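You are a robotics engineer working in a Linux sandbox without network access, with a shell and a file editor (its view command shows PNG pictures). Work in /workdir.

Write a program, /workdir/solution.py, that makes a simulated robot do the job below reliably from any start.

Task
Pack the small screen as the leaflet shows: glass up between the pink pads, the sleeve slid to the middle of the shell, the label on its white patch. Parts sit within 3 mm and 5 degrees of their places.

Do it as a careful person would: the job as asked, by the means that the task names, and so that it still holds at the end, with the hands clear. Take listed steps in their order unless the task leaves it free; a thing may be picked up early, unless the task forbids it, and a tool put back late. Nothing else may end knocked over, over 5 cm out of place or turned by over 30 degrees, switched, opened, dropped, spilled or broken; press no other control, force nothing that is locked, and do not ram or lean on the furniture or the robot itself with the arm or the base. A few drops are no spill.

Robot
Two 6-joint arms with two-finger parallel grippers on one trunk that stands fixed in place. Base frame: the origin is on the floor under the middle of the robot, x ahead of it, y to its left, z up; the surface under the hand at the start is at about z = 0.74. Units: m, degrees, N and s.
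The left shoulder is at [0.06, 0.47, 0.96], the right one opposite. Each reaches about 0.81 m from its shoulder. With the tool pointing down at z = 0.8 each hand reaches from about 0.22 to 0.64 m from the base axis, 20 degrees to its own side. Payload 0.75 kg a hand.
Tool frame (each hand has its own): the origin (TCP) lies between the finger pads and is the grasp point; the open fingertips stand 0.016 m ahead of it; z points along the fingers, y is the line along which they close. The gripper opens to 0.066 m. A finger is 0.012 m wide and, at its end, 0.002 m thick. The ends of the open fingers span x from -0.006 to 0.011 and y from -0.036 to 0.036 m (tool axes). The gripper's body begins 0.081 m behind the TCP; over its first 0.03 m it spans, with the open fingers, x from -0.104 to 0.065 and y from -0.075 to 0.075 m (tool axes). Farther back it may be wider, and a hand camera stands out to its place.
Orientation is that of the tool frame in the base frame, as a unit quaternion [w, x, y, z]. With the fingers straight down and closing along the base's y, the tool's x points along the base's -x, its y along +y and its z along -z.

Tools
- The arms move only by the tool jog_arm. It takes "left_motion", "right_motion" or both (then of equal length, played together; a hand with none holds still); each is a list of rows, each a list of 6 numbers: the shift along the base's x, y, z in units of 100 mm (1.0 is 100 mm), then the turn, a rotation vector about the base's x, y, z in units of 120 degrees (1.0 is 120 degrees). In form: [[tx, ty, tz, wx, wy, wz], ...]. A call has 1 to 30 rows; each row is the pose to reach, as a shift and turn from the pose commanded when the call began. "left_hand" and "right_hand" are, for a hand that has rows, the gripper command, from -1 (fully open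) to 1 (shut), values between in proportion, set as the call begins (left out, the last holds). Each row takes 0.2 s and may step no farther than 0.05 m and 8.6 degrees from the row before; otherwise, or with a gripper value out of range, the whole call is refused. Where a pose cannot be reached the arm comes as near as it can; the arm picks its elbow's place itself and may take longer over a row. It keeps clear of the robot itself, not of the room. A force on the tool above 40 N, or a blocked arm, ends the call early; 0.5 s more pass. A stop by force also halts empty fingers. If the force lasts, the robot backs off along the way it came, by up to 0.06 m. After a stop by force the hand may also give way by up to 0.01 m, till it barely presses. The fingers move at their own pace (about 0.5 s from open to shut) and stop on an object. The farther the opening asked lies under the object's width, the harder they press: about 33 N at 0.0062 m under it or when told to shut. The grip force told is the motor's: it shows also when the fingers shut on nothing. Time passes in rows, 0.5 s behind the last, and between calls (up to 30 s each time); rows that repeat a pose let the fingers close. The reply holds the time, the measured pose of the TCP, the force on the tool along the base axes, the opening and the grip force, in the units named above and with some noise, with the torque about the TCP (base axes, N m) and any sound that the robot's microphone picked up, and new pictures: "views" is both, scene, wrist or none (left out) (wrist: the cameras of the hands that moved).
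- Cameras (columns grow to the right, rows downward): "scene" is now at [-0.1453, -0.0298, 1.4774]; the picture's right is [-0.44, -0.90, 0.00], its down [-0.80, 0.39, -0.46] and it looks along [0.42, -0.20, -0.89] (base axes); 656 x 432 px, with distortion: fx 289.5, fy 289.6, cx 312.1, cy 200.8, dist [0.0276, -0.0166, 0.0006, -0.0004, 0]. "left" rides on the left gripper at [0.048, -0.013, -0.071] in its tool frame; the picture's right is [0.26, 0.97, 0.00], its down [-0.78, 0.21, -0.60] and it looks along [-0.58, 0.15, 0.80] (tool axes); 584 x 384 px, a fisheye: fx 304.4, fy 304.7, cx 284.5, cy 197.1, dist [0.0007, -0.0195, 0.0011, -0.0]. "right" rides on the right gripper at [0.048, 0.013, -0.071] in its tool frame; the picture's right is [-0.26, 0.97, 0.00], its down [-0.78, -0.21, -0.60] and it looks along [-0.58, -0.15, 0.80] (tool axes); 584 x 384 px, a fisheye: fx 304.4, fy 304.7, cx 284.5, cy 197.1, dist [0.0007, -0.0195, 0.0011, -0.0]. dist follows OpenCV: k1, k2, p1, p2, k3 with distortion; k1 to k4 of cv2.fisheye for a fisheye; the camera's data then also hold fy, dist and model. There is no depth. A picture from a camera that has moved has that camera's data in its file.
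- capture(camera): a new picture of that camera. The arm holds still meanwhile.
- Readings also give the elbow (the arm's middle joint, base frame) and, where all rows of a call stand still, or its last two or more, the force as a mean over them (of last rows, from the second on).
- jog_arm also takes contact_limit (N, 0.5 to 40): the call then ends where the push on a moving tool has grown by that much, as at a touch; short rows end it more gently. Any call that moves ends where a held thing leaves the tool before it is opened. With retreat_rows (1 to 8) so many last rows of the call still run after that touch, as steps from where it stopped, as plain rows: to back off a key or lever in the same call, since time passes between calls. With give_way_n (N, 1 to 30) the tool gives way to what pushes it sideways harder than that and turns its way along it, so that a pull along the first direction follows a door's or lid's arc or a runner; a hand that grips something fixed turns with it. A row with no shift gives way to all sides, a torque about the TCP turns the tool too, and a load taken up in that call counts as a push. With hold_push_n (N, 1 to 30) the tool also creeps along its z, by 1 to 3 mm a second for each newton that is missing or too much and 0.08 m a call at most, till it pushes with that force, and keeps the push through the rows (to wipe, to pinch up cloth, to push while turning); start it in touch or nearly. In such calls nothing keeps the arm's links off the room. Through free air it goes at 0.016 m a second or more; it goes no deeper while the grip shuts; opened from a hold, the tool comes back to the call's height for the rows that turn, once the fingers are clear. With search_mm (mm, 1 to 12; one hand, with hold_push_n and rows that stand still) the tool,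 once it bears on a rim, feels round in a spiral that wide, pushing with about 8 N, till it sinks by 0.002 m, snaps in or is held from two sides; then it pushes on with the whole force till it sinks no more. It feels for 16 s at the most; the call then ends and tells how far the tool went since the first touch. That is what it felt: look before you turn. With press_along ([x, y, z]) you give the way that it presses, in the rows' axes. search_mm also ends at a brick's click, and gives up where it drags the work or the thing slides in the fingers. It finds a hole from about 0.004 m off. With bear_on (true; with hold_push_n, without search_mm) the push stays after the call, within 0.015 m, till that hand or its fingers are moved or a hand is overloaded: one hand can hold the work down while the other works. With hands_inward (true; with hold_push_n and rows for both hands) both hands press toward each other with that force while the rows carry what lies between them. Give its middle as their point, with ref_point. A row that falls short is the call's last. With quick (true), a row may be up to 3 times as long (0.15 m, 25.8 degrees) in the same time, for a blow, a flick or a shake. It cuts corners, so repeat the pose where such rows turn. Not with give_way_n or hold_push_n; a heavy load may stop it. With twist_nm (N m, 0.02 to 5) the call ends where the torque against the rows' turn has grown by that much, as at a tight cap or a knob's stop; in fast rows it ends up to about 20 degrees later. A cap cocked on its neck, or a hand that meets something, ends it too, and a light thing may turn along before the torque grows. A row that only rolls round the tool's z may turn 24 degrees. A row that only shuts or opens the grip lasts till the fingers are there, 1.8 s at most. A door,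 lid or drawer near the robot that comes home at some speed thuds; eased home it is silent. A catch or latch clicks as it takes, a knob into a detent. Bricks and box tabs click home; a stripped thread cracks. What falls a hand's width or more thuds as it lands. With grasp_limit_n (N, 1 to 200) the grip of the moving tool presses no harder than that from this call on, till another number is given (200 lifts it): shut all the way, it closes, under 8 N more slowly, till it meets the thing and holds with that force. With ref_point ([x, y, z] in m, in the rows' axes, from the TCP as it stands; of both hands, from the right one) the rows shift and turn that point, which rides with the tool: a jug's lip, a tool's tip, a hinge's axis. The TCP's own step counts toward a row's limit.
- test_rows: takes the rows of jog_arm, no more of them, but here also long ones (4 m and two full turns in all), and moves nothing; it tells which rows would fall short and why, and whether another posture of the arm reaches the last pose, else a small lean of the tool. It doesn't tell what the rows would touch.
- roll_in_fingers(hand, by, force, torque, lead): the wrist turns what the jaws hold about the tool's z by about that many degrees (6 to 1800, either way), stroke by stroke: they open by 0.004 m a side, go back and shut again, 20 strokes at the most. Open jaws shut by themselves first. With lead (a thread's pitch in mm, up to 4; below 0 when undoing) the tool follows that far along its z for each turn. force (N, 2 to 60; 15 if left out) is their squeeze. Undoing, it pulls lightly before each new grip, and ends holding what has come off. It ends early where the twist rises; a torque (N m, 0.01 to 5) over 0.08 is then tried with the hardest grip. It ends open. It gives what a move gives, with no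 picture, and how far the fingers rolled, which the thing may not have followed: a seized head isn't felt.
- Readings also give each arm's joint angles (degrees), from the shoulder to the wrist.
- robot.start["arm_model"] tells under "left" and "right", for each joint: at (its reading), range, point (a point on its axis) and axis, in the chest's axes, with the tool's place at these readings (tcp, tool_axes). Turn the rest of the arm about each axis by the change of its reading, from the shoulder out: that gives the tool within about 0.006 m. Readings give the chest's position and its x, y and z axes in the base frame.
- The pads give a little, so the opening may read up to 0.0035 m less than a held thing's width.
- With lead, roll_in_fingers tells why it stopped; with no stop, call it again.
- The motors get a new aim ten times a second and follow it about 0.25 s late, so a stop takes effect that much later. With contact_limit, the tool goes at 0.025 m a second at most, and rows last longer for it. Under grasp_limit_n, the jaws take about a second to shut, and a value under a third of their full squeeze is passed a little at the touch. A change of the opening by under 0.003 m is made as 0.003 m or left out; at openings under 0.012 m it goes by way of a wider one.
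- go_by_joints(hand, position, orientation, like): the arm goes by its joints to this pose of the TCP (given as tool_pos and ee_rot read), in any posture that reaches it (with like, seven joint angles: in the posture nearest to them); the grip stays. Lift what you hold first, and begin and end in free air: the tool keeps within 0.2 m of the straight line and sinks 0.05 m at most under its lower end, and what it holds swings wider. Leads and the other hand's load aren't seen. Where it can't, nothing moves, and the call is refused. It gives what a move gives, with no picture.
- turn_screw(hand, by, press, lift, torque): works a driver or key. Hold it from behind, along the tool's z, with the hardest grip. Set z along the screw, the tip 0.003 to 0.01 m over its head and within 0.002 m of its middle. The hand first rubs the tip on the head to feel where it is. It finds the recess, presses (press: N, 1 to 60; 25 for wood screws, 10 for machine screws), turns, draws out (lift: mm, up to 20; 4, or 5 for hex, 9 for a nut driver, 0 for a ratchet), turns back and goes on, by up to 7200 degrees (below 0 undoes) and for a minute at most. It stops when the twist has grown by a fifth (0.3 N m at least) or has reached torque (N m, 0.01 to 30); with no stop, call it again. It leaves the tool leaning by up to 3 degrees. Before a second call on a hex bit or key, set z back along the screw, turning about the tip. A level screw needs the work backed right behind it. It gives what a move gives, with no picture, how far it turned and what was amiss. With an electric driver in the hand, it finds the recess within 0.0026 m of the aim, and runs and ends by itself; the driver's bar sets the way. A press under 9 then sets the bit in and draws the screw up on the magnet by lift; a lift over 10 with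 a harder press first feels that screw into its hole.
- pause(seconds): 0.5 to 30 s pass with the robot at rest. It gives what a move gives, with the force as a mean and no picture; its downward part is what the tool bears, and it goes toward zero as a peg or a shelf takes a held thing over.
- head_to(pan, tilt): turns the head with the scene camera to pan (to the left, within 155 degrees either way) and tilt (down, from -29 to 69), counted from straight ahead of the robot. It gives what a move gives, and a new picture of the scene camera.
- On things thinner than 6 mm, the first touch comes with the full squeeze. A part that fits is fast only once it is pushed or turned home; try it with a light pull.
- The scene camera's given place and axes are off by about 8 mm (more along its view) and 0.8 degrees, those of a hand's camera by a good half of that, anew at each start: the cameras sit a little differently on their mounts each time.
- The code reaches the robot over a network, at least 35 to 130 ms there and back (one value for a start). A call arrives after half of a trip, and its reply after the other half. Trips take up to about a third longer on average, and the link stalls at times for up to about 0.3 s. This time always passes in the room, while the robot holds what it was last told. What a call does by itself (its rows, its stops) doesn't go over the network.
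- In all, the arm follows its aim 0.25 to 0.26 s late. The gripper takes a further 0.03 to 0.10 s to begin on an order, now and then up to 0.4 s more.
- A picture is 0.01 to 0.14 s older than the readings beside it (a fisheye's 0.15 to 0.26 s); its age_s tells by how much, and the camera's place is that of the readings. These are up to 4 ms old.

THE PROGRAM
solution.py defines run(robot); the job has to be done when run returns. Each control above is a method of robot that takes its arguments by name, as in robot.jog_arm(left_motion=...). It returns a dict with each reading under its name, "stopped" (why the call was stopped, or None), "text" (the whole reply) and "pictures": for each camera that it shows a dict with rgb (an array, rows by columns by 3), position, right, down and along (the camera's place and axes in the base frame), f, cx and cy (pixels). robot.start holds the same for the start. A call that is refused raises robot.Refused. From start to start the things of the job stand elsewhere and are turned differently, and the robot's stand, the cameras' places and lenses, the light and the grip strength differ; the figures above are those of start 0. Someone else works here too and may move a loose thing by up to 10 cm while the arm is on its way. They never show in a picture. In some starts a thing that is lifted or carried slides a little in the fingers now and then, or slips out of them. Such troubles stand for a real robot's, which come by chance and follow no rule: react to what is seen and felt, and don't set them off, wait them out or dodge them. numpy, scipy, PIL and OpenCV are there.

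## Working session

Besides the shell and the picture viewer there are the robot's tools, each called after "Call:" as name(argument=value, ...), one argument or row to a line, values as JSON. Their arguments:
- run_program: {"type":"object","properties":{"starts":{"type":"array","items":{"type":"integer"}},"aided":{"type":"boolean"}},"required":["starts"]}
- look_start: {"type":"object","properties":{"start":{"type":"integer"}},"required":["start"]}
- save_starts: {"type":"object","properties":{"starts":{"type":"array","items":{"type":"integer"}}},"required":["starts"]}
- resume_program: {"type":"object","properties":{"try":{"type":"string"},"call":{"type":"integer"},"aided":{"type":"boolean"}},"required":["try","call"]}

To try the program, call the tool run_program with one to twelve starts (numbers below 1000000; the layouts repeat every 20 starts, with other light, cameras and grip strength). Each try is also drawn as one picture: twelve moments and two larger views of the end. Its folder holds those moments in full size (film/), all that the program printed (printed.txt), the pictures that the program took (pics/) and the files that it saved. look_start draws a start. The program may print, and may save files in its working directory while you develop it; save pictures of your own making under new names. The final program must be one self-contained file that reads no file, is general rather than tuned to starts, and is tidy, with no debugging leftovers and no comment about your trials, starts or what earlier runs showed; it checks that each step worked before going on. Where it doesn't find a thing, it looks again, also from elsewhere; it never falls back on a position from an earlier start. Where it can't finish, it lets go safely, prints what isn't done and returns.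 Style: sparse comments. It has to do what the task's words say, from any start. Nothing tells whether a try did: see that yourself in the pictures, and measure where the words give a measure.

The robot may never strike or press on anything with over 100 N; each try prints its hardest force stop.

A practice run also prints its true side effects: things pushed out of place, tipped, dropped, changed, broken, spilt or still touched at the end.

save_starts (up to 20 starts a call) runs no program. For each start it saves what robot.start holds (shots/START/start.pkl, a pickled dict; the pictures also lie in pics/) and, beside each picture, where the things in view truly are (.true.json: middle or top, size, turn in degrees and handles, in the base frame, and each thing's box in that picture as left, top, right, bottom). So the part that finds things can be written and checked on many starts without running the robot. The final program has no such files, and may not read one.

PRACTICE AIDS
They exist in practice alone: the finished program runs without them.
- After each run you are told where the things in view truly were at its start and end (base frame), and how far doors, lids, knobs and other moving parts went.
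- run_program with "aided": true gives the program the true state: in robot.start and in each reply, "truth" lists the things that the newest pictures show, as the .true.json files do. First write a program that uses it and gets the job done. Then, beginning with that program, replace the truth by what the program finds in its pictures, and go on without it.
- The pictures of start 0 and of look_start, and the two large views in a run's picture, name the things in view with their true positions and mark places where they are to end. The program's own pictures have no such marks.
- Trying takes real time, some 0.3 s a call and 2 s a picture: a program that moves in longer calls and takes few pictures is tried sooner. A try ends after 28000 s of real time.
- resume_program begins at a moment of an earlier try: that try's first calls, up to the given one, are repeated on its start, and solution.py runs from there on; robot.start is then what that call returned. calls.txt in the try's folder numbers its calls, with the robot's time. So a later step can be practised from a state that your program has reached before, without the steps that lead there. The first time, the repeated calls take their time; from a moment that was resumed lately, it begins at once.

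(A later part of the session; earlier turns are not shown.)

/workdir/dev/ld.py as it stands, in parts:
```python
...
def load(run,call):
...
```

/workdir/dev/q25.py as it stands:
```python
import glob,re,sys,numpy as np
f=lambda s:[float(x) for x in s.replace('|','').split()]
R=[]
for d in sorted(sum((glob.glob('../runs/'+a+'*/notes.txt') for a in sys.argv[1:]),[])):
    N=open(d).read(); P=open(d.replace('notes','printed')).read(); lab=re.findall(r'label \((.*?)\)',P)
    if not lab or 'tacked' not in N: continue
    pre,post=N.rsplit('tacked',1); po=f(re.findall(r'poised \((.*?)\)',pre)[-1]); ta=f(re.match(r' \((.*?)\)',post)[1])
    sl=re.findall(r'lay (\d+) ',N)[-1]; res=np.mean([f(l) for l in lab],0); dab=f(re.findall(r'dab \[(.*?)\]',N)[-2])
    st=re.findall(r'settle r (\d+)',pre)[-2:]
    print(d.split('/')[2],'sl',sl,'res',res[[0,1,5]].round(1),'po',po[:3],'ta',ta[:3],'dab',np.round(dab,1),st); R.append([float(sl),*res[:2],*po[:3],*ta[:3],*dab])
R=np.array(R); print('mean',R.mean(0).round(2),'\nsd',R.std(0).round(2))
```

Call:
run_program(
  starts=[160,161,162,163,164,165,166,167,168,169,170,171],
)

```text
start 160: the program ran to its end; ended at 792 s after 526 calls; force stops 0; side effects: none; picture: runs/101_start160/film.png
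truly, at the start (base frame, m): moulded screen shell middle [0.388, -0.142, 0.747], turned -178.0 degrees; foam pad middle [0.439, 0.03, 0.756], turned 17.0 degrees; small phone screen middle [0.41, 0.121, 0.756], turned 17.0 degrees; foam pad middle [0.382, 0.212, 0.756], turned 17.0 degrees; card sleeve middle [0.432, -0.275, 0.749], turned -21.0 degrees; sleeve label middle [0.295, -0.397, 0.785], turned 20.0 degrees; ribbed pad rest middle [0.41, 0.121, 0.747], turned -73.0 degrees; label block middle [0.32, -0.388, 0.762], turned -70.0 degrees; sleeve leaflet middle [0.68, -0.004, 0.873], turned -80.0 degrees
truly, at the end (base frame, m): moulded screen shell middle [0.35, -0.111, 0.748], turned 116.0 degrees; foam pad middle [0.35, -0.11, 0.752], turned -64.0 degrees; card sleeve middle [0.35, -0.111, 0.749], turned 116.0 degrees; sleeve label middle [0.349, -0.111, 0.757], turned 115.0 degrees; label block middle [0.352, -0.376, 0.762], turned -69.0 degrees; ribbed pad rest middle [0.41, 0.121, 0.747], turned -73.0 degrees
label (0.0 0.3 -0.0 | 0.0 0.0 -2.0)
label (0.0 0.3 -0.0 | 0.0 0.0 -2.0)

start 161: the program ran to its end; ended at 997 s after 640 calls; force stops 0; side effects: none; picture: runs/101_start161/film.png
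truly, at the start (base frame, m): moulded screen shell middle [0.25, -0.127, 0.747], turned 9.0 degrees; foam pad middle [0.385, 0.027, 0.756], turned 21.0 degrees; small phone screen middle [0.351, 0.116, 0.756], turned 21.0 degrees; foam pad middle [0.316, 0.204, 0.756], turned 21.0 degrees; card sleeve middle [0.394, -0.143, 0.749], turned 5.0 degrees; sleeve label middle [0.437, -0.359, 0.785], turned -2.0 degrees; ribbed pad rest middle [0.351, 0.116, 0.747], turned -69.0 degrees; label block middle [0.464, -0.36, 0.762], turned -92.0 degrees; sleeve leaflet middle [0.615, 0.01, 0.873], turned -92.0 degrees
truly, at the end (base frame, m): moulded screen shell middle [0.28, -0.162, 0.748], turned -70.0 degrees; foam pad middle [0.28, -0.162, 0.752], turned -70.0 degrees; card sleeve middle [0.281, -0.162, 0.749], turned -70.0 degrees; sleeve label middle [0.279, -0.161, 0.757], turned 110.0 degrees; label block middle [0.463, -0.36, 0.762], turned -91.0 degrees; ribbed pad rest middle [0.351, 0.116, 0.747], turned -69.0 degrees; sealed ampelvo carton middle [0.717, 0.435, 0.791], turned -92.0 degrees; sealed ampelvo carton middle [0.723, 0.57, 0.791], turned -88.0 degrees
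Trying again, since the left arm was stopped: stopped in row 20 (left hand): the held thing left the tool; the commanded pose is now the measured one.
label (1.0 1.5 0.0 | 0.0 0.0 -0.0)
label (1.0 1.5 0.0 | 0.0 0.0 0.0)

start 162: the program ran to its end; ended at 805 s after 516 calls; force stops 0; side effects: none; picture: runs/101_start162/film.png
truly, at the start (base frame, m): moulded screen shell middle [0.364, -0.063, 0.747], turned -175.0 degrees; foam pad middle [0.393, 0.128, 0.756], turned -22.0 degrees; small phone screen middle [0.427, 0.216, 0.756], turned -22.0 degrees; foam pad middle [0.462, 0.305, 0.756], turned -22.0 degrees; card sleeve middle [0.43, -0.239, 0.749], turned -26.0 degrees; sleeve label middle [0.416, -0.428, 0.785], turned 11.0 degrees; ribbed pad rest middle [0.427, 0.216, 0.747], turned -112.0 degrees; label block middle [0.442, -0.423, 0.762], turned -79.0 degrees; sleeve leaflet middle [0.689, -0.028, 0.873], turned -86.0 degrees
truly, at the end (base frame, m): moulded screen shell middle [0.351, -0.088, 0.748], turned 117.0 degrees; foam pad middle [0.35, -0.088, 0.752], turned -63.0 degrees; card sleeve middle [0.351, -0.089, 0.749], turned 117.0 degrees; sleeve label middle [0.351, -0.088, 0.757], turned 118.0 degrees; label block middle [0.442, -0.423, 0.762], turned -79.0 degrees; ribbed pad rest middle [0.427, 0.216, 0.747], turned -112.0 degrees
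label (0.5 -0.1 -0.0 | 0.0 0.0 1.0)
label (0.5 -0.0 0.0 | 0.0 0.0 -0.0)

start 163: the program ran to its end; ended at 877 s after 561 calls; force stops 1, the hardest at 42 N; side effects: none; picture: runs/101_start163/film.png
truly, at the start (base frame, m): moulded screen shell middle [0.489, 0.019, 0.747], turned -139.0 degrees; foam pad middle [0.376, 0.192, 0.756], turned -3.0 degrees; small phone screen middle [0.38, 0.287, 0.756], turned -3.0 degrees; foam pad middle [0.385, 0.382, 0.756], turned -3.0 degrees; card sleeve middle [0.377, -0.137, 0.749], turned 142.0 degrees; sleeve label middle [0.567, -0.33, 0.785], turned 8.0 degrees; ribbed pad rest middle [0.38, 0.287, 0.747], turned -93.0 degrees; label block middle [0.594, -0.326, 0.762], turned -82.0 degrees
truly, at the end (base frame, m): moulded screen shell middle [0.392, -0.086, 0.748], turned -60.0 degrees; foam pad middle [0.392, -0.085, 0.752], turned -60.0 degrees; card sleeve middle [0.392, -0.086, 0.749], turned -60.0 degrees; sleeve label middle [0.391, -0.085, 0.757], turned 120.0 degrees; ribbed pad rest middle [0.38, 0.287, 0.747], turned -93.0 degrees; label block middle [0.593, -0.326, 0.762], turned -82.0 degrees
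Trying again, since the right arm was stopped: stopped in row 2 (right hand): the force on the tool passed its limit at 42 N (the readings are from after the stop); the commanded pose is now the measured one.
label (1.0 0.5 -0.0 | 0.0 0.0 -0.0)
label (1.5 0.5 -0.0 | 0.0 0.0 0.0)

start 164: the program ran to its end; ended at 1132 s after 674 calls; force stops 0; side effects: none; picture: runs/101_start164/film.png
truly, at the start (base frame, m): moulded screen shell middle [0.437, -0.071, 0.747], turned -48.0 degrees; foam pad middle [0.436, 0.07, 0.756], turned 12.0 degrees; small phone screen middle [0.416, 0.162, 0.756], turned 12.0 degrees; foam pad middle [0.395, 0.255, 0.756], turned 12.0 degrees; card sleeve middle [0.284, -0.12, 0.749], turned -118.0 degrees; sleeve label middle [0.31, -0.373, 0.785], turned -10.0 degrees; ribbed pad rest middle [0.416, 0.162, 0.747], turned -78.0 degrees; label block middle [0.337, -0.378, 0.762], turned -100.0 degrees; sleeve leaflet middle [0.672, -0.158, 0.873], turned -77.0 degrees
truly, at the end (base frame, m): moulded screen shell middle [0.341, -0.035, 0.748], turned 111.0 degrees; foam pad middle [0.341, -0.035, 0.752], turned -69.0 degrees; card sleeve middle [0.342, -0.037, 0.749], turned 111.0 degrees; sleeve label middle [0.341, -0.037, 0.757], turned 111.0 degrees; label block middle [0.37, -0.383, 0.762], turned -99.0 degrees; ribbed pad rest middle [0.416, 0.162, 0.747], turned -78.0 degrees
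Trying again, since the sleeve is not under the holding hand.
Trying again, since the hands have no room to slide the sleeve.
Trying again, since the hands have no room to slide the sleeve.
label (0.5 0.5 -0.0 | 0.0 0.0 -0.0)
label (0.5 0.5 -0.0 | -0.0 0.0 -0.0)

start 165: the program ran to its end; ended at 785 s after 516 calls; force stops 0; side effects: none; picture: runs/101_start165/film.png
truly, at the start (base frame, m): moulded screen shell middle [0.44, -0.028, 0.747], turned 22.0 degrees; foam pad middle [0.417, 0.123, 0.756], turned -1.0 degrees; small phone screen middle [0.419, 0.218, 0.756], turned -1.0 degrees; foam pad middle [0.421, 0.313, 0.756], turned -1.0 degrees; card sleeve middle [0.353, -0.157, 0.749], turned -28.0 degrees; sleeve label middle [0.397, -0.411, 0.785], turned 7.0 degrees; ribbed pad rest middle [0.419, 0.218, 0.747], turned -91.0 degrees; label block middle [0.423, -0.408, 0.762], turned -83.0 degrees; sleeve leaflet middle [0.666, 0.079, 0.873], turned -81.0 degrees
truly, at the end (base frame, m): moulded screen shell middle [0.373, -0.081, 0.748], turned -61.0 degrees; foam pad middle [0.372, -0.08, 0.752], turned -61.0 degrees; card sleeve middle [0.373, -0.08, 0.749], turned 119.0 degrees; sleeve label middle [0.373, -0.081, 0.757], turned 118.0 degrees; label block middle [0.423, -0.408, 0.762], turned -83.0 degrees; ribbed pad rest middle [0.419, 0.218, 0.747], turned -91.0 degrees
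label (-1.0 -0.0 -0.0 | -0.0 0.0 -0.0)
label (-1.0 0.0 -0.0 | -0.0 0.0 -0.0)

start 166: the program ran to its end; ended at 1029 s after 664 calls; force stops 0; side effects: none; picture: runs/101_start166/film.png
truly, at the start (base frame, m): moulded screen shell middle [0.348, -0.098, 0.747], turned 144.0 degrees; foam pad middle [0.326, 0.077, 0.756], turned -14.0 degrees; small phone screen middle [0.349, 0.17, 0.756], turned -14.0 degrees; foam pad middle [0.372, 0.262, 0.756], turned -14.0 degrees; card sleeve middle [0.454, -0.276, 0.749], turned -82.0 degrees; sleeve label middle [0.307, -0.394, 0.785], turned 1.0 degrees; label block middle [0.334, -0.393, 0.762], turned -89.0 degrees; ribbed pad rest middle [0.349, 0.17, 0.747], turned -104.0 degrees; sleeve leaflet middle [0.614, -0.058, 0.873], turned -92.0 degrees
truly, at the end (base frame, m): moulded screen shell middle [0.305, -0.056, 0.748], turned -52.0 degrees; foam pad middle [0.305, -0.056, 0.752], turned 127.0 degrees; card sleeve middle [0.306, -0.057, 0.749], turned 127.0 degrees; sleeve label middle [0.306, -0.056, 0.757], turned 126.0 degrees; label block middle [0.37, -0.393, 0.762], turned -89.0 degrees; ribbed pad rest middle [0.349, 0.17, 0.747], turned -104.0 degrees
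label (0.5 0.1 -0.0 | 0.0 0.0 -1.0)
label (1.0 0.1 0.0 | 0.0 0.0 -1.0)

start 167: the program ran to its end; ended at 922 s after 567 calls; force stops 0; side effects: none; picture: runs/101_start167/film.png
truly, at the start (base frame, m): moulded screen shell middle [0.358, 0.054, 0.747], turned 158.0 degrees; foam pad middle [0.374, 0.223, 0.756], turned -4.0 degrees; small phone screen middle [0.381, 0.318, 0.756], turned -4.0 degrees; foam pad middle [0.388, 0.412, 0.756], turned -4.0 degrees; card sleeve middle [0.335, -0.092, 0.749], turned 146.0 degrees; sleeve label middle [0.463, -0.233, 0.785], turned 38.0 degrees; ribbed pad rest middle [0.381, 0.318, 0.747], turned -94.0 degrees; sleeve leaflet middle [0.593, 0.11, 0.873], turned -95.0 degrees; label block middle [0.484, -0.216, 0.762], turned -52.0 degrees
truly, at the end (base frame, m): moulded screen shell middle [0.335, -0.05, 0.748], turned -72.0 degrees; foam pad middle [0.334, -0.05, 0.752], turned 108.0 degrees; card sleeve middle [0.335, -0.051, 0.749], turned -71.0 degrees; sleeve label middle [0.334, -0.048, 0.757], turned 110.0 degrees; ribbed pad rest middle [0.381, 0.318, 0.747], turned -94.0 degrees; label block middle [0.484, -0.216, 0.762], turned -52.0 degrees
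Trying again, since the shell is not where it was.
Trying again, since the left arm was stopped: stopped in row 5 (left hand): the held thing left the tool; the commanded pose is now the measured one.
label (2.5 0.4 -0.0 | 0.0 0.0 1.0)
label (2.5 0.4 -0.0 | 0.0 0.0 1.0)

start 168: the program ran to its end; ended at 790 s after 493 calls; force stops 0; side effects: none; picture: runs/101_start168/film.png
truly, at the start (base frame, m): moulded screen shell middle [0.25, 0.096, 0.747], turned -78.0 degrees; foam pad middle [0.32, 0.265, 0.756], turned 27.0 degrees; small phone screen middle [0.277, 0.35, 0.756], turned 27.0 degrees; foam pad middle [0.234, 0.434, 0.756], turned 27.0 degrees; card sleeve middle [0.352, -0.092, 0.749], turned 32.0 degrees; sleeve label middle [0.447, -0.285, 0.785], turned 5.0 degrees; ribbed pad rest middle [0.277, 0.35, 0.747], turned -63.0 degrees; sleeve leaflet middle [0.596, 0.152, 0.873], turned -89.0 degrees; label block middle [0.473, -0.282, 0.762], turned -85.0 degrees
truly, at the end (base frame, m): moulded screen shell middle [0.374, -0.064, 0.748], turned 121.0 degrees; foam pad middle [0.374, -0.063, 0.752], turned 120.0 degrees; card sleeve middle [0.374, -0.064, 0.749], turned -59.0 degrees; sleeve label middle [0.374, -0.063, 0.757], turned 120.0 degrees; ribbed pad rest middle [0.277, 0.35, 0.747], turned -63.0 degrees; label block middle [0.472, -0.283, 0.762], turned -85.0 degrees; sealed ampelvo carton middle [0.717, 0.535, 0.791], turned -92.0 degrees; sleeve leaflet middle [0.596, 0.152, 0.873], turned -89.0 degrees
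label (1.0 -0.4 0.0 | 0.0 0.0 -1.0)
label (1.0 -0.4 -0.0 | 0.0 0.0 -1.0)

start 169: the program ran to its end; ended at 894 s after 552 calls; force stops 0; side effects: none; picture: runs/101_start169/film.png
truly, at the start (base frame, m): moulded screen shell middle [0.453, -0.025, 0.747], turned -167.0 degrees; foam pad middle [0.508, 0.13, 0.756], turned -50.0 degrees; small phone screen middle [0.581, 0.192, 0.756], turned -50.0 degrees; foam pad middle [0.653, 0.253, 0.756], turned -50.0 degrees; card sleeve middle [0.325, -0.16, 0.749], turned -142.0 degrees; sleeve label middle [0.339, -0.321, 0.785], turned -11.0 degrees; label block middle [0.365, -0.327, 0.762], turned -101.0 degrees; ribbed pad rest middle [0.581, 0.192, 0.747], turned -140.0 degrees; sleeve leaflet middle [0.64, -0.161, 0.873], turned -140.0 degrees
truly, at the end (base frame, m): moulded screen shell middle [0.325, 0.052, 0.748], turned 135.0 degrees; small phone screen middle [0.325, 0.052, 0.749], turned 135.0 degrees; foam pad middle [0.325, 0.052, 0.752], turned -45.0 degrees; card sleeve middle [0.326, 0.051, 0.749], turned 135.0 degrees; sleeve label middle [0.326, 0.052, 0.757], turned 135.0 degrees; label block middle [0.365, -0.326, 0.762], turned -101.0 degrees; ribbed pad rest middle [0.581, 0.192, 0.747], turned -140.0 degrees
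label (0.5 -0.5 0.0 | -0.0 0.0 0.0)
label (0.5 -0.5 0.0 | -0.0 0.0 -0.0)

start 170: the program ran to its end; ended at 898 s after 548 calls; force stops 0; side effects: none; picture: runs/101_start170/film.png
truly, at the start (base frame, m): moulded screen shell middle [0.477, -0.067, 0.747], turned -166.0 degrees; foam pad middle [0.339, 0.114, 0.756], turned 3.0 degrees; small phone screen middle [0.334, 0.209, 0.756], turned 3.0 degrees; foam pad middle [0.329, 0.304, 0.756], turned 3.0 degrees; card sleeve middle [0.346, -0.222, 0.749], turned 70.0 degrees; sleeve label middle [0.412, -0.363, 0.785], turned -25.0 degrees; label block middle [0.436, -0.375, 0.762], turned -115.0 degrees; ribbed pad rest middle [0.334, 0.209, 0.747], turned -87.0 degrees; sleeve leaflet middle [0.715, 0.007, 0.873], turned -77.0 degrees
truly, at the end (base frame, m): moulded screen shell middle [0.369, -0.131, 0.748], turned 118.0 degrees; foam pad middle [0.369, -0.13, 0.752], turned -62.0 degrees; card sleeve middle [0.369, -0.131, 0.749], turned -63.0 degrees; sleeve label middle [0.368, -0.132, 0.757], turned 117.0 degrees; label block middle [0.435, -0.375, 0.762], turned -115.0 degrees; ribbed pad rest middle [0.334, 0.209, 0.747], turned -87.0 degrees
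Trying again, since the sleeve is not where it was.
label (-1.5 0.5 -0.0 | 0.0 0.0 -0.0)
label (-1.5 0.5 0.0 | 0.0 0.0 -0.0)

start 171: the program ran to its end; ended at 1220 s after 791 calls; force stops 0; side effects: none; picture: runs/101_start171/film.png
truly, at the start (base frame, m): moulded screen shell middle [0.34, -0.211, 0.747], turned -145.0 degrees; foam pad middle [0.323, 0.018, 0.756], turned -14.0 degrees; small phone screen middle [0.347, 0.11, 0.756], turned -14.0 degrees; foam pad middle [0.37, 0.202, 0.756], turned -14.0 degrees; card sleeve middle [0.48, -0.356, 0.749], turned 124.0 degrees; sleeve label middle [0.331, -0.468, 0.785], turned -11.0 degrees; ribbed pad rest middle [0.347, 0.11, 0.747], turned -104.0 degrees; sleeve leaflet middle [0.586, -0.07, 0.873], turned -89.0 degrees; label block middle [0.357, -0.473, 0.762], turned -101.0 degrees
truly, at the end (base frame, m): moulded screen shell middle [0.315, -0.134, 0.748], turned 114.0 degrees; small phone screen middle [0.314, -0.134, 0.749], turned 114.0 degrees; foam pad middle [0.315, -0.135, 0.752], turned 113.0 degrees; card sleeve middle [0.315, -0.135, 0.749], turned -67.0 degrees; sleeve label middle [0.313, -0.134, 0.757], turned 112.0 degrees; label block middle [0.357, -0.473, 0.762], turned -101.0 degrees; ribbed pad rest middle [0.347, 0.11, 0.747], turned -104.0 degrees
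Trying again, since the second pad has slipped.
Trying again, since the second pad does not lie in the shell.
Trying again, since the shell is not where it was.
Trying again, since the shell is not where it was.
label (0.5 1.1 -0.0 | 0.0 -0.0 -1.0)
label (1.0 1.0 0.0 | -0.0 0.0 0.0)
```

```bash
cd /workdir/dev; python q25.py 101; grep -h "patch [lr]" ../runs/101_*/notes.txt | awk '{print $3,$4,$5}' | tr '\n' ';'; echo; for s in 167 170 161; do echo == $s; grep -B22 -A6 "tacked" ../runs/101_start$s/notes.txt | cut -c1-150; done
```

```text
101_start160 sl 40 res [ 0.   0.3 -2. ] po [-0.0, 0.6, 0.3] ta [0.2, 0.5, 0.5] dab [-2.4 -0.9  2.4] ['4', '0']
101_start161 sl 40 res [1.  1.5 0. ] po [0.4, 1.5, -0.3] ta [0.5, 1.4, -0.1] dab [ 0.1 -2.7  2.5] ['15', '10']
101_start162 sl 40 res [ 0.5 -0.   0.5] po [-0.1, 0.2, 0.7] ta [0.0, 0.2, 1.1] dab [-2.1  0.2  2.4] ['4', '0']
101_start163 sl 40 res [1.2 0.5 0. ] po [0.2, 0.4, -0.3] ta [0.8, 0.9, 0.7] dab [-1.6  5.5  2.2] ['4', '0']
101_start164 sl 40 res [0.5 0.5 0. ] po [0.1, 0.6, -0.4] ta [0.1, 0.6, -0.3] dab [-3.6  0.1  2.7] ['2', '0']
101_start165 sl 40 res [-1.  0.  0.] po [-0.3, 0.1, -0.3] ta [0.0, 0.0, 0.1] dab [-2.2  0.   2.5] ['4', '0']
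101_start166 sl 40 res [ 0.8  0.1 -1. ] po [0.0, -0.4, 0.3] ta [1.2, 0.3, 1.2] dab [-1.2  1.4  2.3] ['12', '0']
101_start167 sl 55 res [2.5 0.4 1. ] po [0.1, 0.5, -0.3] ta [0.1, -0.1, 0.3] dab [-1.1  0.2  0.9] ['6', '4']
101_start168 sl 40 res [ 1.  -0.4 -1. ] po [0.2, -0.2, 0.3] ta [0.1, -0.4, 0.6] dab [-1.1  0.2  2.1] ['1', '0']
101_start169 sl 40 res [ 0.5 -0.5  0. ] po [-0.7, -0.2, 0.5] ta [0.2, 0.3, 1.5] dab [-1.4 -0.4  2.4] ['1', '0']
101_start170 sl 40 res [-1.5  0.5  0. ] po [-0.1, 0.4, -0.1] ta [0.2, 0.8, -0.3] dab [-4.8 -0.6  3. ] ['0', '0']
101_start171 sl 40 res [ 0.8  1.  -0.5] po [0.1, 0.6, -0.6] ta [0.2, 0.8, -0.7] dab [-2.4 -0.3  2.7] ['11', '1']
mean [ 4.125e+01  5.200e-01  3.200e-01 -1.000e-02  3.400e-01 -2.000e-02
  3.000e-01  4.400e-01  3.800e-01 -1.990e+00  2.200e-01  2.340e+00] 
sd [4.15 0.99 0.54 0.27 0.48 0.4  0.35 0.48 0.65 1.22 1.83 0.49]
left 0.00 0;right 1.00 104;right 0.00 0;left 1.00 44;left 1.00 104;right 1.00 103;left 1.00 78;right 1.00 102;left 0.00 104;left 1.00 91;right 1.00 90;left 0.87 104;right 1.00 97;right 0.00 0;left 1.00 90;left 1.00 104;right 1.00 97;left 0.83 6;right 1.00 101;right 1.00 104;left 1.00 87;left 1.00 104;right 1.00 84;right 1.00 36;left 1.00 94;right 0.00 0;left 1.00 89;
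== 167
[441] look left [] ok (254.4 -28.2 836.7 | -172.9 13.5 140.0) dq [-0.53  0.49 -0.46  3.69  0.72 -1.15] z 0.3
[441] label q 0.82 n 156 (0.5 1.8 -0.0 | -0.2 0.4 -1.2)
[441] lay 55 (35, 180)
[448] look right [] ok (341.5 -43.3 798.0 | 142.9 -17.1 -148.2) dq [-0.03 -0.03  0.01  1.97 -2.62 -1.84] z 0.4
[448] sight right q 0.83 n 81 (-0.7 0.2 -0.4 | 0.1 0.3 0.0)
[450]     l shell      q 1.00 n  31 d 173 chi   2.4 inn (0.6 -0.9 0.7 | -0.3 0.0 0.3) (341.6 -47.0 741.1 | -0.0 -0.0 -71.3)
[450]     l sleeve     q 0.84 n 125 d 175 chi   2.6 inn (0.1 0.4 -0.9 | -0.3 -0.2 0.1) (341.8 -47.8 739.9 | 0.0 -0.0 -70.9)
[450] look left ['sleeve'] ok (331.7 -15.1 806.4 | -180.0 -35.4 -70.9) dq [-0.51  0.49 -0.43  3.68  0.7  -1.13] z 0.3
[450] sight left q 0.85 n 125 (0.1 -0.0 -0.4 | -0.0 -0.1 0.0)
[450] read 0.92 (-0.0 -0.2 0.0 | 0.0 0.0 -1.0)
[450]     open l 66.0 -> 65.7 f 0.2 moved [0. 0. 0.]
[450]     open l 66.0 -> 65.7 f 0.2 moved [0. 0. 0.]
[451]     open l 13.0 -> 12.6 f 0.2 moved [-0.09 -0.23  0.22]
[458]     settle r 6 off (-0.1 0.1 0.2 | 0.2 0.7 -0.5)
[459] relaxed [-0.26 -0.15  1.18]
[459] poised (-0.3 -0.4 1.2 | -0.6 -0.1 0.8)
[470]     settle l 10 off (-1.1 0.3 0.2 | -0.1 -0.2 0.1)
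[474]     settle r 4 off (0.4 -0.5 0.5 | 0.4 0.3 -0.5)
[475] relaxed [ 0.09  0.68 -0.33]
[475] poised (0.1 0.5 -0.3 | -0.6 0.2 0.4)
[479]     sink l 4 off 0.9 moved (-2.5 0.9 2.9 | -0.2 -0.1 -0.0)
[480] dab [-1.08  0.21  0.89] [-1.3, 3.8, 6.5]
[480] tacked (0.1 -0.1 0.3 | -0.6 0.1 0.3)
[481]     open r 13.0 -> 12.9 f 0.1 moved [-0.   0.1  0.1]
[481]     sink l 0 off -2.6 moved (0.0 -0.0 0.0 | -0.0 0.0 -0.0)
[482] dab [-1.79  0.08  0.7 ] [-4.1, 4.6, 10.3]
[485]     open l 66.0 -> 65.5 f 0.0 moved [ 0.01  1.29 -0.99]
[487]     l sleeve     q 0.90 n 150 d 172 chi   0.8 inn (1.2 0.3 -0.4 | 0.4 -0.2 0.1) (342.4 -48.7 739.9 | 0.0 -0.0 -70.9)
[487] look left ['sleeve'] ok (330.0 -13.6 802.9 | 179.8 -34.6 -70.7) dq [-0.51  0.49 -0.43  3.68  0.69 -1.13] z 0.3
== 170
[453] look left [] ok (290.2 -113.2 834.6 | -178.3 15.0 117.3) dq [-0.78 -0.08 -0.5   2.9   1.9   1.03] z -2.0
[453] label q 1.00 n 176 (-0.8 0.7 0.0 | -0.1 -0.1 -0.3)
[453] lay 40 (35, 0)
[460]     r sleeve     q 1.00 n  79 d 130 chi   0.8 inn (-0.1 0.0 -0.1 | 0.3 0.0 -0.0) (368.6 -127.3 739.9 | 0.0 -0.0 -62.9)
[460] look right [] ok (368.1 -127.7 788.9 | 130.2 -0.4 -152.5) dq [-0.6  -0.04 -0.09  1.61  0.73  5.58] z 0.2
[460] sight right q 1.00 n 79 (-0.1 0.0 -0.1 | 0.2 0.0 -0.0)
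[462]     l sleeve     q 0.99 n 117 d 163 chi   7.5 inn (0.4 1.2 0.9 | 0.6 0.3 -0.0) (368.6 -127.1 739.9 | 0.0 -0.0 -62.9)
[462] look left ['sleeve'] ok (352.1 -96.5 806.0 | 179.8 35.3 116.9) dq [-0.82 -0.09 -0.45  2.96  1.88  0.94] z -2.3
[462] sight left q 1.00 n 120 (-0.1 0.0 0.1 | 0.3 0.2 -0.0)
[462] read 0.93 (0.5 0.0 0.0 | -0.0 0.0 -0.0)
[462]     open l 66.0 -> 66.0 f 0.1 moved [0. 0. 0.]
[462]     open l 66.0 -> 66.0 f 0.1 moved [0. 0. 0.]
[463]     open l 13.0 -> 13.0 f 0.0 moved [-1.09  0.21 -0.23]
[464]     settle r 0 off (0.2 -0.0 -0.2 | 0.2 -0.1 -0.2)
[465] relaxed [-0.07  0.08 -0.11]
[465] poised (-0.1 0.1 -0.1 | -0.2 0.2 -0.1)
[470]     settle l 4 off (-1.4 -0.0 -0.2 | -0.1 0.1 -0.0)
[470]     settle r 0 off (0.6 -0.3 -0.1 | 0.1 -0.1 -0.1)
[471] relaxed [-0.11  0.38 -0.06]
[471] poised (-0.1 0.4 -0.1 | -0.2 0.0 -0.1)
[474]     sink l 3 off 0.4 moved (3.6 0.7 4.9 | -0.2 0.4 0.3)
[475] dab [-4.75 -0.61  2.99] [0.0, 1.8, 3.3]
[475] tacked (0.2 0.8 -0.3 | -0.2 0.0 -0.0)
[476]     open r 13.0 -> 13.3 f 0.1 moved [-0.21 -0.43 -0.46]
[476]     sink l 0 off -0.5 moved (0.0 0.0 0.0 | -0.0 0.0 0.0)
[477] dab [-4.9  -0.58  1.26] [-3.4, 7.3, 6.6]
[480]     open l 66.0 -> 66.0 f 0.0 moved [-0.36 -0.49  0.19]
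[482]     l sleeve     q 1.00 n 150 d 161 chi   1.3 inn (0.3 0.0 0.0 | 0.3 0.2 0.1) (368.6 -127.4 739.9 | 0.0 -0.0 -62.8)
[482] look left ['sleeve'] ok (353.8 -99.3 805.9 | 179.7 35.6 116.6) dq [-0.82 -0.1  -0.44  2.95  1.88  0.93] z -2.3
== 161
[514]     l sleeve     q 0.97 n 118 d 160 chi   5.1 inn (-0.6 1.2 -0.6 | 0.3 0.3 0.2) (282.4 -160.0 739.9 | 0.0 -0.0 -70.9)
[514] look left ['sleeve'] ok (270.4 -128.5 807.8 | -179.9 35.2 109.3) dq [-0.75 -0.73  0.43 -0.19 -2.35 -1.66] z -1.6
[514] sight left q 0.95 n 115 (0.0 0.1 -0.1 | 0.1 0.1 0.1)
[514] read 0.93 (0.5 -0.5 0.0 | -0.0 0.0 0.0)
[514]     open l 66.0 -> 65.9 f 0.1 moved [0. 0. 0.]
[514]     open l 66.0 -> 65.9 f 0.1 moved [0. 0. 0.]
[515]     open l 13.0 -> 13.2 f 0.0 moved [0.41 0.1  0.1 ]
[525]     settle r 9 off (-0.2 -0.5 -0.1 | 0.1 -0.1 2.1)
[526] relaxed [-0.15 -0.08 -0.14]
[526] poised (-0.2 -0.1 -0.4 | 2.0 -0.6 -0.1)
[528]     settle l 1 off (1.4 0.6 0.4 | -0.1 0.2 0.1)
[539]     settle r 11 off (0.4 0.1 -0.4 | 0.2 0.4 0.4)
[540] relaxed [ 0.17  1.61 -0.01]
[541]     settle r 1 off (-0.1 0.1 -0.3 | 0.2 0.3 0.6)
[542] relaxed [-0.12  1.47 -0.34]
[557]     settle r 15 off (-0.3 0.5 -0.1 | 0.4 0.5 1.0)
[558] relaxed [0.19 1.09 0.13]
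[568]     settle r 10 off (0.5 0.1 0.2 | 0.2 0.4 0.9)
[569] relaxed [ 0.45  1.73 -0.3 ]
[569] poised (0.4 1.5 -0.3 | 1.1 0.1 0.8)
[570]     sink l 1 off -0.5 moved (4.4 2.0 2.9 | -0.0 0.3 0.1)
[571] dab [ 0.09 -2.67  2.53] [-2.2, 5.8, 3.9]
[571] tacked (0.5 1.4 -0.1 | 0.9 0.1 0.8)
[572]     open r 13.0 -> 13.0 f 0.0 moved [-1.12 -0.01 -0.09]
[572]     sink l 0 off -1.0 moved (0.0 -0.0 0.0 | -0.0 0.0 -0.0)
[573] dab [-0.98 -2.76  1.44] [-2.7, 5.4, 6.7]
[576]     open l 66.0 -> 65.7 f 0.0 moved [-0.11  0.01  0.18]
[578]     l sleeve     q 0.98 n 152 d 160 chi   0.8 inn (1.2 -0.0 0.1 | 0.2 0.1 -0.1) (282.7 -161.2 739.9 | 0.0 0.0 -71.0)
[578] look left ['sleeve'] ok (270.9 -127.9 805.5 | -180.0 34.8 109.4) dq [-0.75 -0.74  0.44 -0.19 -2.35 -1.66] z -1.6
```

```bash
cd /workdir/dev; grep -B14 -A12 "TROUBLE" ../runs/101_start163/notes.txt | cut -c1-180; echo ======; grep "TROUBLE\|lane\|push \|press\|line \|offset\|shove\|patch" ../runs/101_start164/notes.txt | cut -c1-170
```

```text
[276]     r shell      q 0.89 n  47 d 245 chi   2.6 inn (0.9 -0.6 -1.0 | -2.9 -0.9 0.5) (335.0 17.1 740.0 | 0.0 0.0 120.2)
[276]     r sleeve     q 1.00 n 182 d 217 chi   4.1 inn (-0.3 0.5 -0.2 | 0.9 -0.1 -0.2) (377.5 -135.3 739.9 | 0.0 0.0 142.6)
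[276] look right ['sleeve'] ok (339.6 -135.7 850.1 | -179.9 0.2 -179.8) dq [-0.03 -0.14 -0.12  0.77 -0.38  2.24] z -0.6
[282]     l shell      q 0.93 n  86 d 220 chi   0.5 inn (-0.1 0.1 0.1 | -0.2 0.1 -0.2) (335.1 17.2 740.0 | 0.0 0.0 120.2)
[282] look left ['shell'] ok (297.1 19.8 851.1 | 179.9 -0.1 179.9) dq [ 0.93 -0.38  0.27 -1.82  0.8   1.37] z -1.5
[282] line (-126.5 95.3 0.2 | 0.0 0.0 -22.4) 52.0220640345311 -58.32794762442062
[283]     open r 66.0 -> 65.9 f 0.0 moved [0. 0. 0.]
[287]     r shell      q 0.99 n  96 d 255 chi   8.5 inn (-2.6 -0.7 -0.4 | 0.1 -0.4 0.0) (335.6 17.2 740.0 | -0.0 0.0 120.3)
[287]     r sleeve     q 1.00 n 182 d 156 chi  23.0 inn (2.5 -0.5 -0.0 | 0.3 0.3 -0.0) (377.2 -135.2 740.0 | 0.0 0.0 142.5)
[287] look right ['sleeve'] ok (385.7 -142.5 795.1 | -179.5 -0.0 -37.6) dq [-0.07 -0.16 -0.01  0.89 -0.5   2.09] z -0.4
[290]     r shell      q 0.94 n  82 d 242 chi   5.1 inn (-0.9 0.5 0.5 | -0.1 -0.5 0.1) (335.3 16.8 740.0 | -0.0 -0.0 120.2)
[290]     r sleeve     q 1.00 n 182 d 132 chi   3.1 inn (0.1 -0.3 0.2 | 0.2 0.2 0.2) (377.2 -135.2 740.0 | 0.0 0.0 142.6)
[290] look right ['sleeve'] ok (386.6 -138.9 770.2 | -179.5 -0.1 -37.2) dq [-0.07 -0.16 -0.03  0.89 -0.48  2.11] z -0.4
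[290]     open r 66.0 -> 65.9 f 0.0 moved [0. 0. 0.]
[298] TROUBLE the right arm was stopped: stopped in row 2 (right hand): the force on the tool passed its limit at 42 N (the readings are from after the stop); the commanded pose is
[298]     open l 66.0 -> 65.9 f 0.1 moved [0. 0. 0.]
[298]     open r 66.0 -> 65.9 f 0.0 moved [0. 0. 0.]
[299]     open l 66.0 -> 65.9 f 0.1 moved [0. 0. 0.]
[299]     open r 66.0 -> 65.9 f 0.1 moved [0. 0. 0.]
[305]     r shell      q 0.93 n  42 d 243 chi   2.7 inn (1.3 0.3 0.4 | -1.2 -0.6 0.5) (335.1 16.7 740.0 | -0.0 -0.0 120.2)
[305]     r sleeve     q 1.00 n 182 d 215 chi  20.2 inn (-1.2 -1.2 -0.4 | 0.9 0.2 -0.1) (377.1 -135.1 740.0 | 0.0 0.0 142.5)
[305] look right ['sleeve'] ok (337.8 -137.2 847.2 | -179.7 -0.3 179.7) dq [-0.06 -0.24  0.08  0.89 -0.54  2.19] z -0.5
[309]     l shell      q 0.95 n  87 d 219 chi   1.1 inn (-0.2 0.2 0.1 | 0.1 0.1 0.0) (335.0 16.9 739.9 | -0.0 -0.0 120.2)
[309] look left ['shell'] ok (296.0 18.2 849.1 | -179.6 -0.2 180.0) dq [ 0.91 -0.36  0.29 -1.83  0.75  1.37] z -1.4
[309] line (-125.9 95.1 -0.0 | 0.0 0.1 -22.3) 51.361059020174174 -58.375237392322546
[310]     open r 66.0 -> 65.9 f 0.0 moved [0. 0. 0.]
[314]     r shell      q 0.96 n  81 d 255 chi   9.2 inn (3.3 -0.2 -3.6 | -0.1 -1.8 0.1) (335.1 16.8 739.9 | -0.0 -0.1 120.2)
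======
[244] line (-147.7 -66.4 0.3 | 0.0 0.0 58.1) 52.182341214575175 -49.63221064950079
[275] line (-116.1 -1.1 0.1 | 0.0 0.0 0.1) 11.335510708593045 1.0249090834566703
[275] offset (-116.1 -1.1 0.1 | 0.0 0.0 0.1)
[275] lane (-116.1 -1.1 0.1 | 0.0 0.0 0.1) (34.0 -0.0 19.8 | 180.0 -40.0 180.0) (-63.4 0.0 4.2 | 180.0 10.0 180.0)
[285] press (1.3 0.4 0.3 | 0.5 0.2 0.2) [-2.7, -1.7, 5.1]
[289] patch left 0.00 104
[289] TROUBLE the sleeve is not under the holding hand
[300] line (-172.5 -10.1 0.1 | 0.0 0.0 1.2) 67.84528720838098 7.500793072865616
[334] line (-115.3 -1.6 0.1 | 0.0 0.0 -0.2) 10.540062901472018 1.836080771137984
[369] line (-116.1 1.4 0.1 | 0.0 0.0 0.1) 11.25458352129808 -1.594322340350339
[369] offset (-116.1 1.4 0.1 | 0.0 0.0 0.1)
[369] TROUBLE the hands have no room to slide the sleeve
[377] line (-116.1 1.2 0.1 | 0.0 0.0 0.2) 11.3281367497391 -1.4193925849581923
[377] offset (-116.1 1.2 0.1 | 0.0 0.0 0.2)
[377] TROUBLE the hands have no room to slide the sleeve
[411] line (-141.1 21.2 0.2 | 0.0 0.0 -8.2) 38.35753860606965 -7.666893993752573
[447] line (-115.6 -1.8 0.0 | 0.0 0.0 -0.1) 10.777039481688352 1.8382561945585545
[479] line (-117.0 1.1 0.0 | 0.0 0.0 0.2) 12.151256656280134 -1.3130763245634887
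[479] offset (-117.0 1.1 0.0 | 0.0 0.0 0.2)
[479] lane (-117.0 1.1 0.0 | 0.0 0.0 0.2) (34.0 -0.0 19.2 | 180.0 -30.0 180.0) (-62.4 0.0 4.9 | 180.0 20.0 180.0)
[490] press (-0.1 0.3 -0.5 | 0.5 -0.2 0.3) [-0.9, -1.9, 4.7]
[494] patch left 1.00 91
[498] patch right 1.00 90
[498] lane (-117.0 0.9 0.1 | 0.0 -0.0 0.2)
[499] push 100 (-101.8 0.7 -0.9 | -0.1 0.4 0.1) holder (-0.1 0.0 0.0 | -0.0 0.0 -0.0) [-1.9, 3.9, 0.7] [-1.3, -0.8, 5.0]
[500] push 85 (-86.9 0.3 -0.9 | -0.1 0.4 0.1) holder (-0.1 -0.0 0.0 | -0.0 0.0 -0.0) [-1.4, 2.5, 1.7] [-0.4, -1.1, 6.8]
[501] push 65 (-67.0 0.4 -0.2 | -0.2 0.4 0.2) holder (-0.1 -0.0 0.0 | -0.0 0.0 -0.0) [-2.2, 3.8, 1.1] [-1.5, -1.4, 6.0]
[502] push 45 (-46.5 1.1 -0.2 | -0.2 0.5 0.2) holder (-0.4 0.0 0.0 | -0.0 0.0 -0.0) [-0.7, 3.9, 1.4] [-1.7, -2.1, 5.8]
[503] push 25 (-27.0 0.1 -1.0 | -0.1 0.3 0.1) holder (-0.5 -0.0 0.0 | -0.0 0.0 -0.0) [-2.0, 3.1, 0.7] [-1.6, -1.0, 6.1]
[504] push 12 (-13.9 0.2 -0.4 | -0.2 0.2 0.1) holder (-0.5 -0.0 0.0 | -0.0 0.0 -0.0) [-1.7, 2.9, 1.2] [-0.5, -0.7, 5.4]
[505] push 5 (-6.0 0.9 0.3 | -0.1 0.2 0.2) holder (-0.5 -0.0 0.0 | -0.0 0.0 -0.0) [-1.3, 4.2, 1.7] [-1.1, -1.2, 5.9]
[508] shove (-2.9 1.3 -0.7 | -0.1 0.0 0.7) holder (-0.1 0.0 0.0 | 0.0 0.0 -0.0)
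[509] shove (-1.2 1.2 -0.8 | -0.0 -0.1 0.6) holder (-0.0 -0.0 0.0 | 0.0 0.0 -0.0)
[510] shove (-0.5 0.2 -0.3 | -0.0 -0.2 0.5) holder (-0.0 -0.0 0.0 | 0.0 0.0 -0.0)
[525] offset (-1.3 0.1 1.0 | 0.0 -0.0 0.0)
[664] offset (-1.4 0.2 1.0 | 0.0 -0.0 0.0)
```

```bash
cd /workdir/dev; cat ld.py | head -30; python - <<'E'
import pickle,numpy as np
np.set_printoptions(precision=1,suppress=True,linewidth=170)
L=[l for l in pickle.load(open('../runs/101_start163/log.pkl','rb')) if l[0] not in('dev','fit')]
for i in list(range(285,300))+list(range(314,324)):
    n,k,o=L[i]
    if 'right_tool_pos' in o: print(i,n,len(k.get('right_motion',[])),np.array(k.get('right_motion',[[0]*6])[-1][:3])*100,np.array(o['right_tool_pos'])*1000,o['right_ft_force'])
E
python q25.py 08 09 100 101 | awk '$3!=40' ; grep -h "\] lay " ../runs/09*/notes.txt ../runs/10*/notes.txt | cut -d' ' -f2- | sort | uniq -c
```

```text
import sys,pickle,numpy as np,cv2,glob
sys.path.insert(0,'/workdir'); import solution as S
from solution import *
class R: n=0
S.REC=R; S.note=lambda *a:None
def load(run,call):
    d=glob.glob('/workdir/runs/'+run)[0]; SN=pickle.load(open(d+'/snaps.pkl','rb')); STATE=pickle.loads(SN[call])
    def init(s,robot,side): s.trunk_gap=0.011; vars(s).update(STATE['arms'][side]); s.robot=robot
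    Arm.__init__=init; w=Job(None); T=list(w.things.values())
    for t,dd in zip(T,STATE['things']): vars(t).update(dd)
    vars(w).update(STATE['rest']); w.last_view=None; w.parts=[T[i] for i in STATE['parts']]
    w.fixed=list(zip((TRUNK,LEAFLET),STATE['fixed'])); w.shell.body=shell_body(w.level)
    for a in w.arms:
        if a.held: a.held=[t for t in T if t.name==a.held][0]
    L=[l for l in pickle.load(open(d+'/log.pkl','rb')) if l[0] not in('dev','fit')]
    return w,L
285 jog_arm 15 [ 16.2 112.6 -59.5] [ 383.2 -143.9  809.6] [-2.9, -2.5, 0.6]
286 pause 0 [0 0 0] [ 383.3 -143.7  809.6] [-1.9, -2.1, 0.9]
288 jog_arm 3 [  1.9   3.6 -24.7] [ 383.9 -140.3  784.8] [-2.5, -2.2, 1.9]
289 pause 0 [0 0 0] [ 384.  -140.1  784.8] [-3.0, -2.8, 1.0]
291 jog_arm 8 [  3.3  -2.4 -22.6] [ 386.7 -137.1  772.5] [-5.7, -5.7, 14.5]
292 jog_arm 2 [-5.  -6.  -9.1] [ 386.9 -137.1  772.3] [-3.0, -0.9, 22.9]
293 jog_arm 2 [-2.7 -3.7 -7.9] [ 387.  -137.1  772.1] [-1.9, -0.8, 27.8]
294 jog_arm 2 [ 2.1  2.2 -0.1] [ 387.1 -137.1  772.1] [-5.1, -3.9, 30.3]
295 jog_arm 2 [ 2.1  2.2 -0. ] [ 387.5 -137.1  771.8] [-6.3, -6.8, 36.9]
296 jog_arm 2 [1.8 1.9 0. ] [ 387.8 -136.9  771.9] [-9.3, -8.1, 37.7]
297 jog_arm 2 [-9.4 -9.6 -7.3] [ 387.4 -136.4  772.9] [-1.0, 0.7, 4.8]
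298 go_by_joints 0 [0 0 0] [ 387.3 -136.5  773. ] [-1.3, -2.1, -1.0]
299 jog_arm 8 [ 2.   1.8 36.9] [ 387.4 -136.8  800.9] [0.8, 0.1, -2.7]
315 jog_arm 3 [ -0.9  -1.7 -29.4] [ 382.5 -140.3  784.8] [-0.1, -0.4, 1.7]
316 pause 0 [0 0 0] [ 382.4 -140.4  784.6] [0.4, -0.6, 0.9]
318 jog_arm 8 [  6.9   2.  -19.1] [ 384.3 -139.   760.7] [-4.2, -2.6, 1.4]
319 jog_arm 2 [ 0.1 -1.6  5.3] [ 385.1 -140.1  760.5] [2.3, 3.6, -2.5]
320 jog_arm 2 [0. 0. 0.] [ 385.1 -140.2  760.5] [2.5, 3.6, -1.2]
321 jog_arm 2 [ 0. -0.  0.] [ 384.2 -141.6  760.6] [1.1, 1.1, -1.5]
322 jog_arm 2 [-3.  -0.  -8.1] [ 385.  -140.5  760.4] [-1.4, -1.3, 0.8]
323 jog_arm 2 [-0.6 -0.3 -1.3] [ 384.8 -140.7  760.3] [0.7, 0.0, 1.6]
085_start94 sl 45 res [-1.2 -0.8  0.5] po [-0.4, -0.8, 0.5] ta [-0.9, -1.6, 1.2] dab [-0.1 -0.1  2. ] ['7', '0']
089_start107 sl 45 res [ 3.5 -2.1  1. ] po [0.2, -0.0, -0.9] ta [-0.8, -0.6, -4.1] dab [-1.4  0.8  1.2] ['3', '5']
090_start107 sl 45 res [ 1.   0.6 -1. ] po [-0.1, 0.3, -0.8] ta [-0.1, 0.2, -0.7] dab [ 0.  -1.   2.6] ['2', '0']
095_start94 sl 45 res [-0.2  0.2 -1. ] po [0.2, -0.1, -0.2] ta [0.1, -0.5, 0.3] dab [-3.2 -1.4  2.9] ['3', '0']
096_start127 sl 45 res [ 0.5 -0.4 -1. ] po [-0.6, 0.2, 0.3] ta [-0.7, -0.2, 0.7] dab [-0.8 -1.1  2.6] ['2', '0']
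096_start134 sl 50 res [ 2.   1.6 -1. ] po [0.1, 0.8, -0.5] ta [0.7, 1.6, 0.7] dab [-2.8  0.7  2. ] ['7', '9']
101_start167 sl 55 res [2.5 0.4 1. ] po [0.1, 0.5, -0.3] ta [0.1, -0.1, 0.3] dab [-1.1  0.2  0.9] ['6', '4']
mean [ 4.079e+01  2.600e-01  1.000e-02 -1.000e-01  4.000e-02 -1.900e-01
 -9.000e-02  2.000e-02 -4.000e-01 -1.850e+00 -8.000e-02  2.000e+00] 
sd [2.55 1.   0.87 0.4  0.67 0.63 0.75 0.94 1.41 1.36 1.09 0.63]
      1 lay 40 (25, 0)
      1 lay 40 (30, 0)
     30 lay 40 (35, 0)
      1 lay 40 (40, 0)
      3 lay 45 (35, 0)
      1 lay 50 (35, 180)
      1 lay 55 (35, 180)
```

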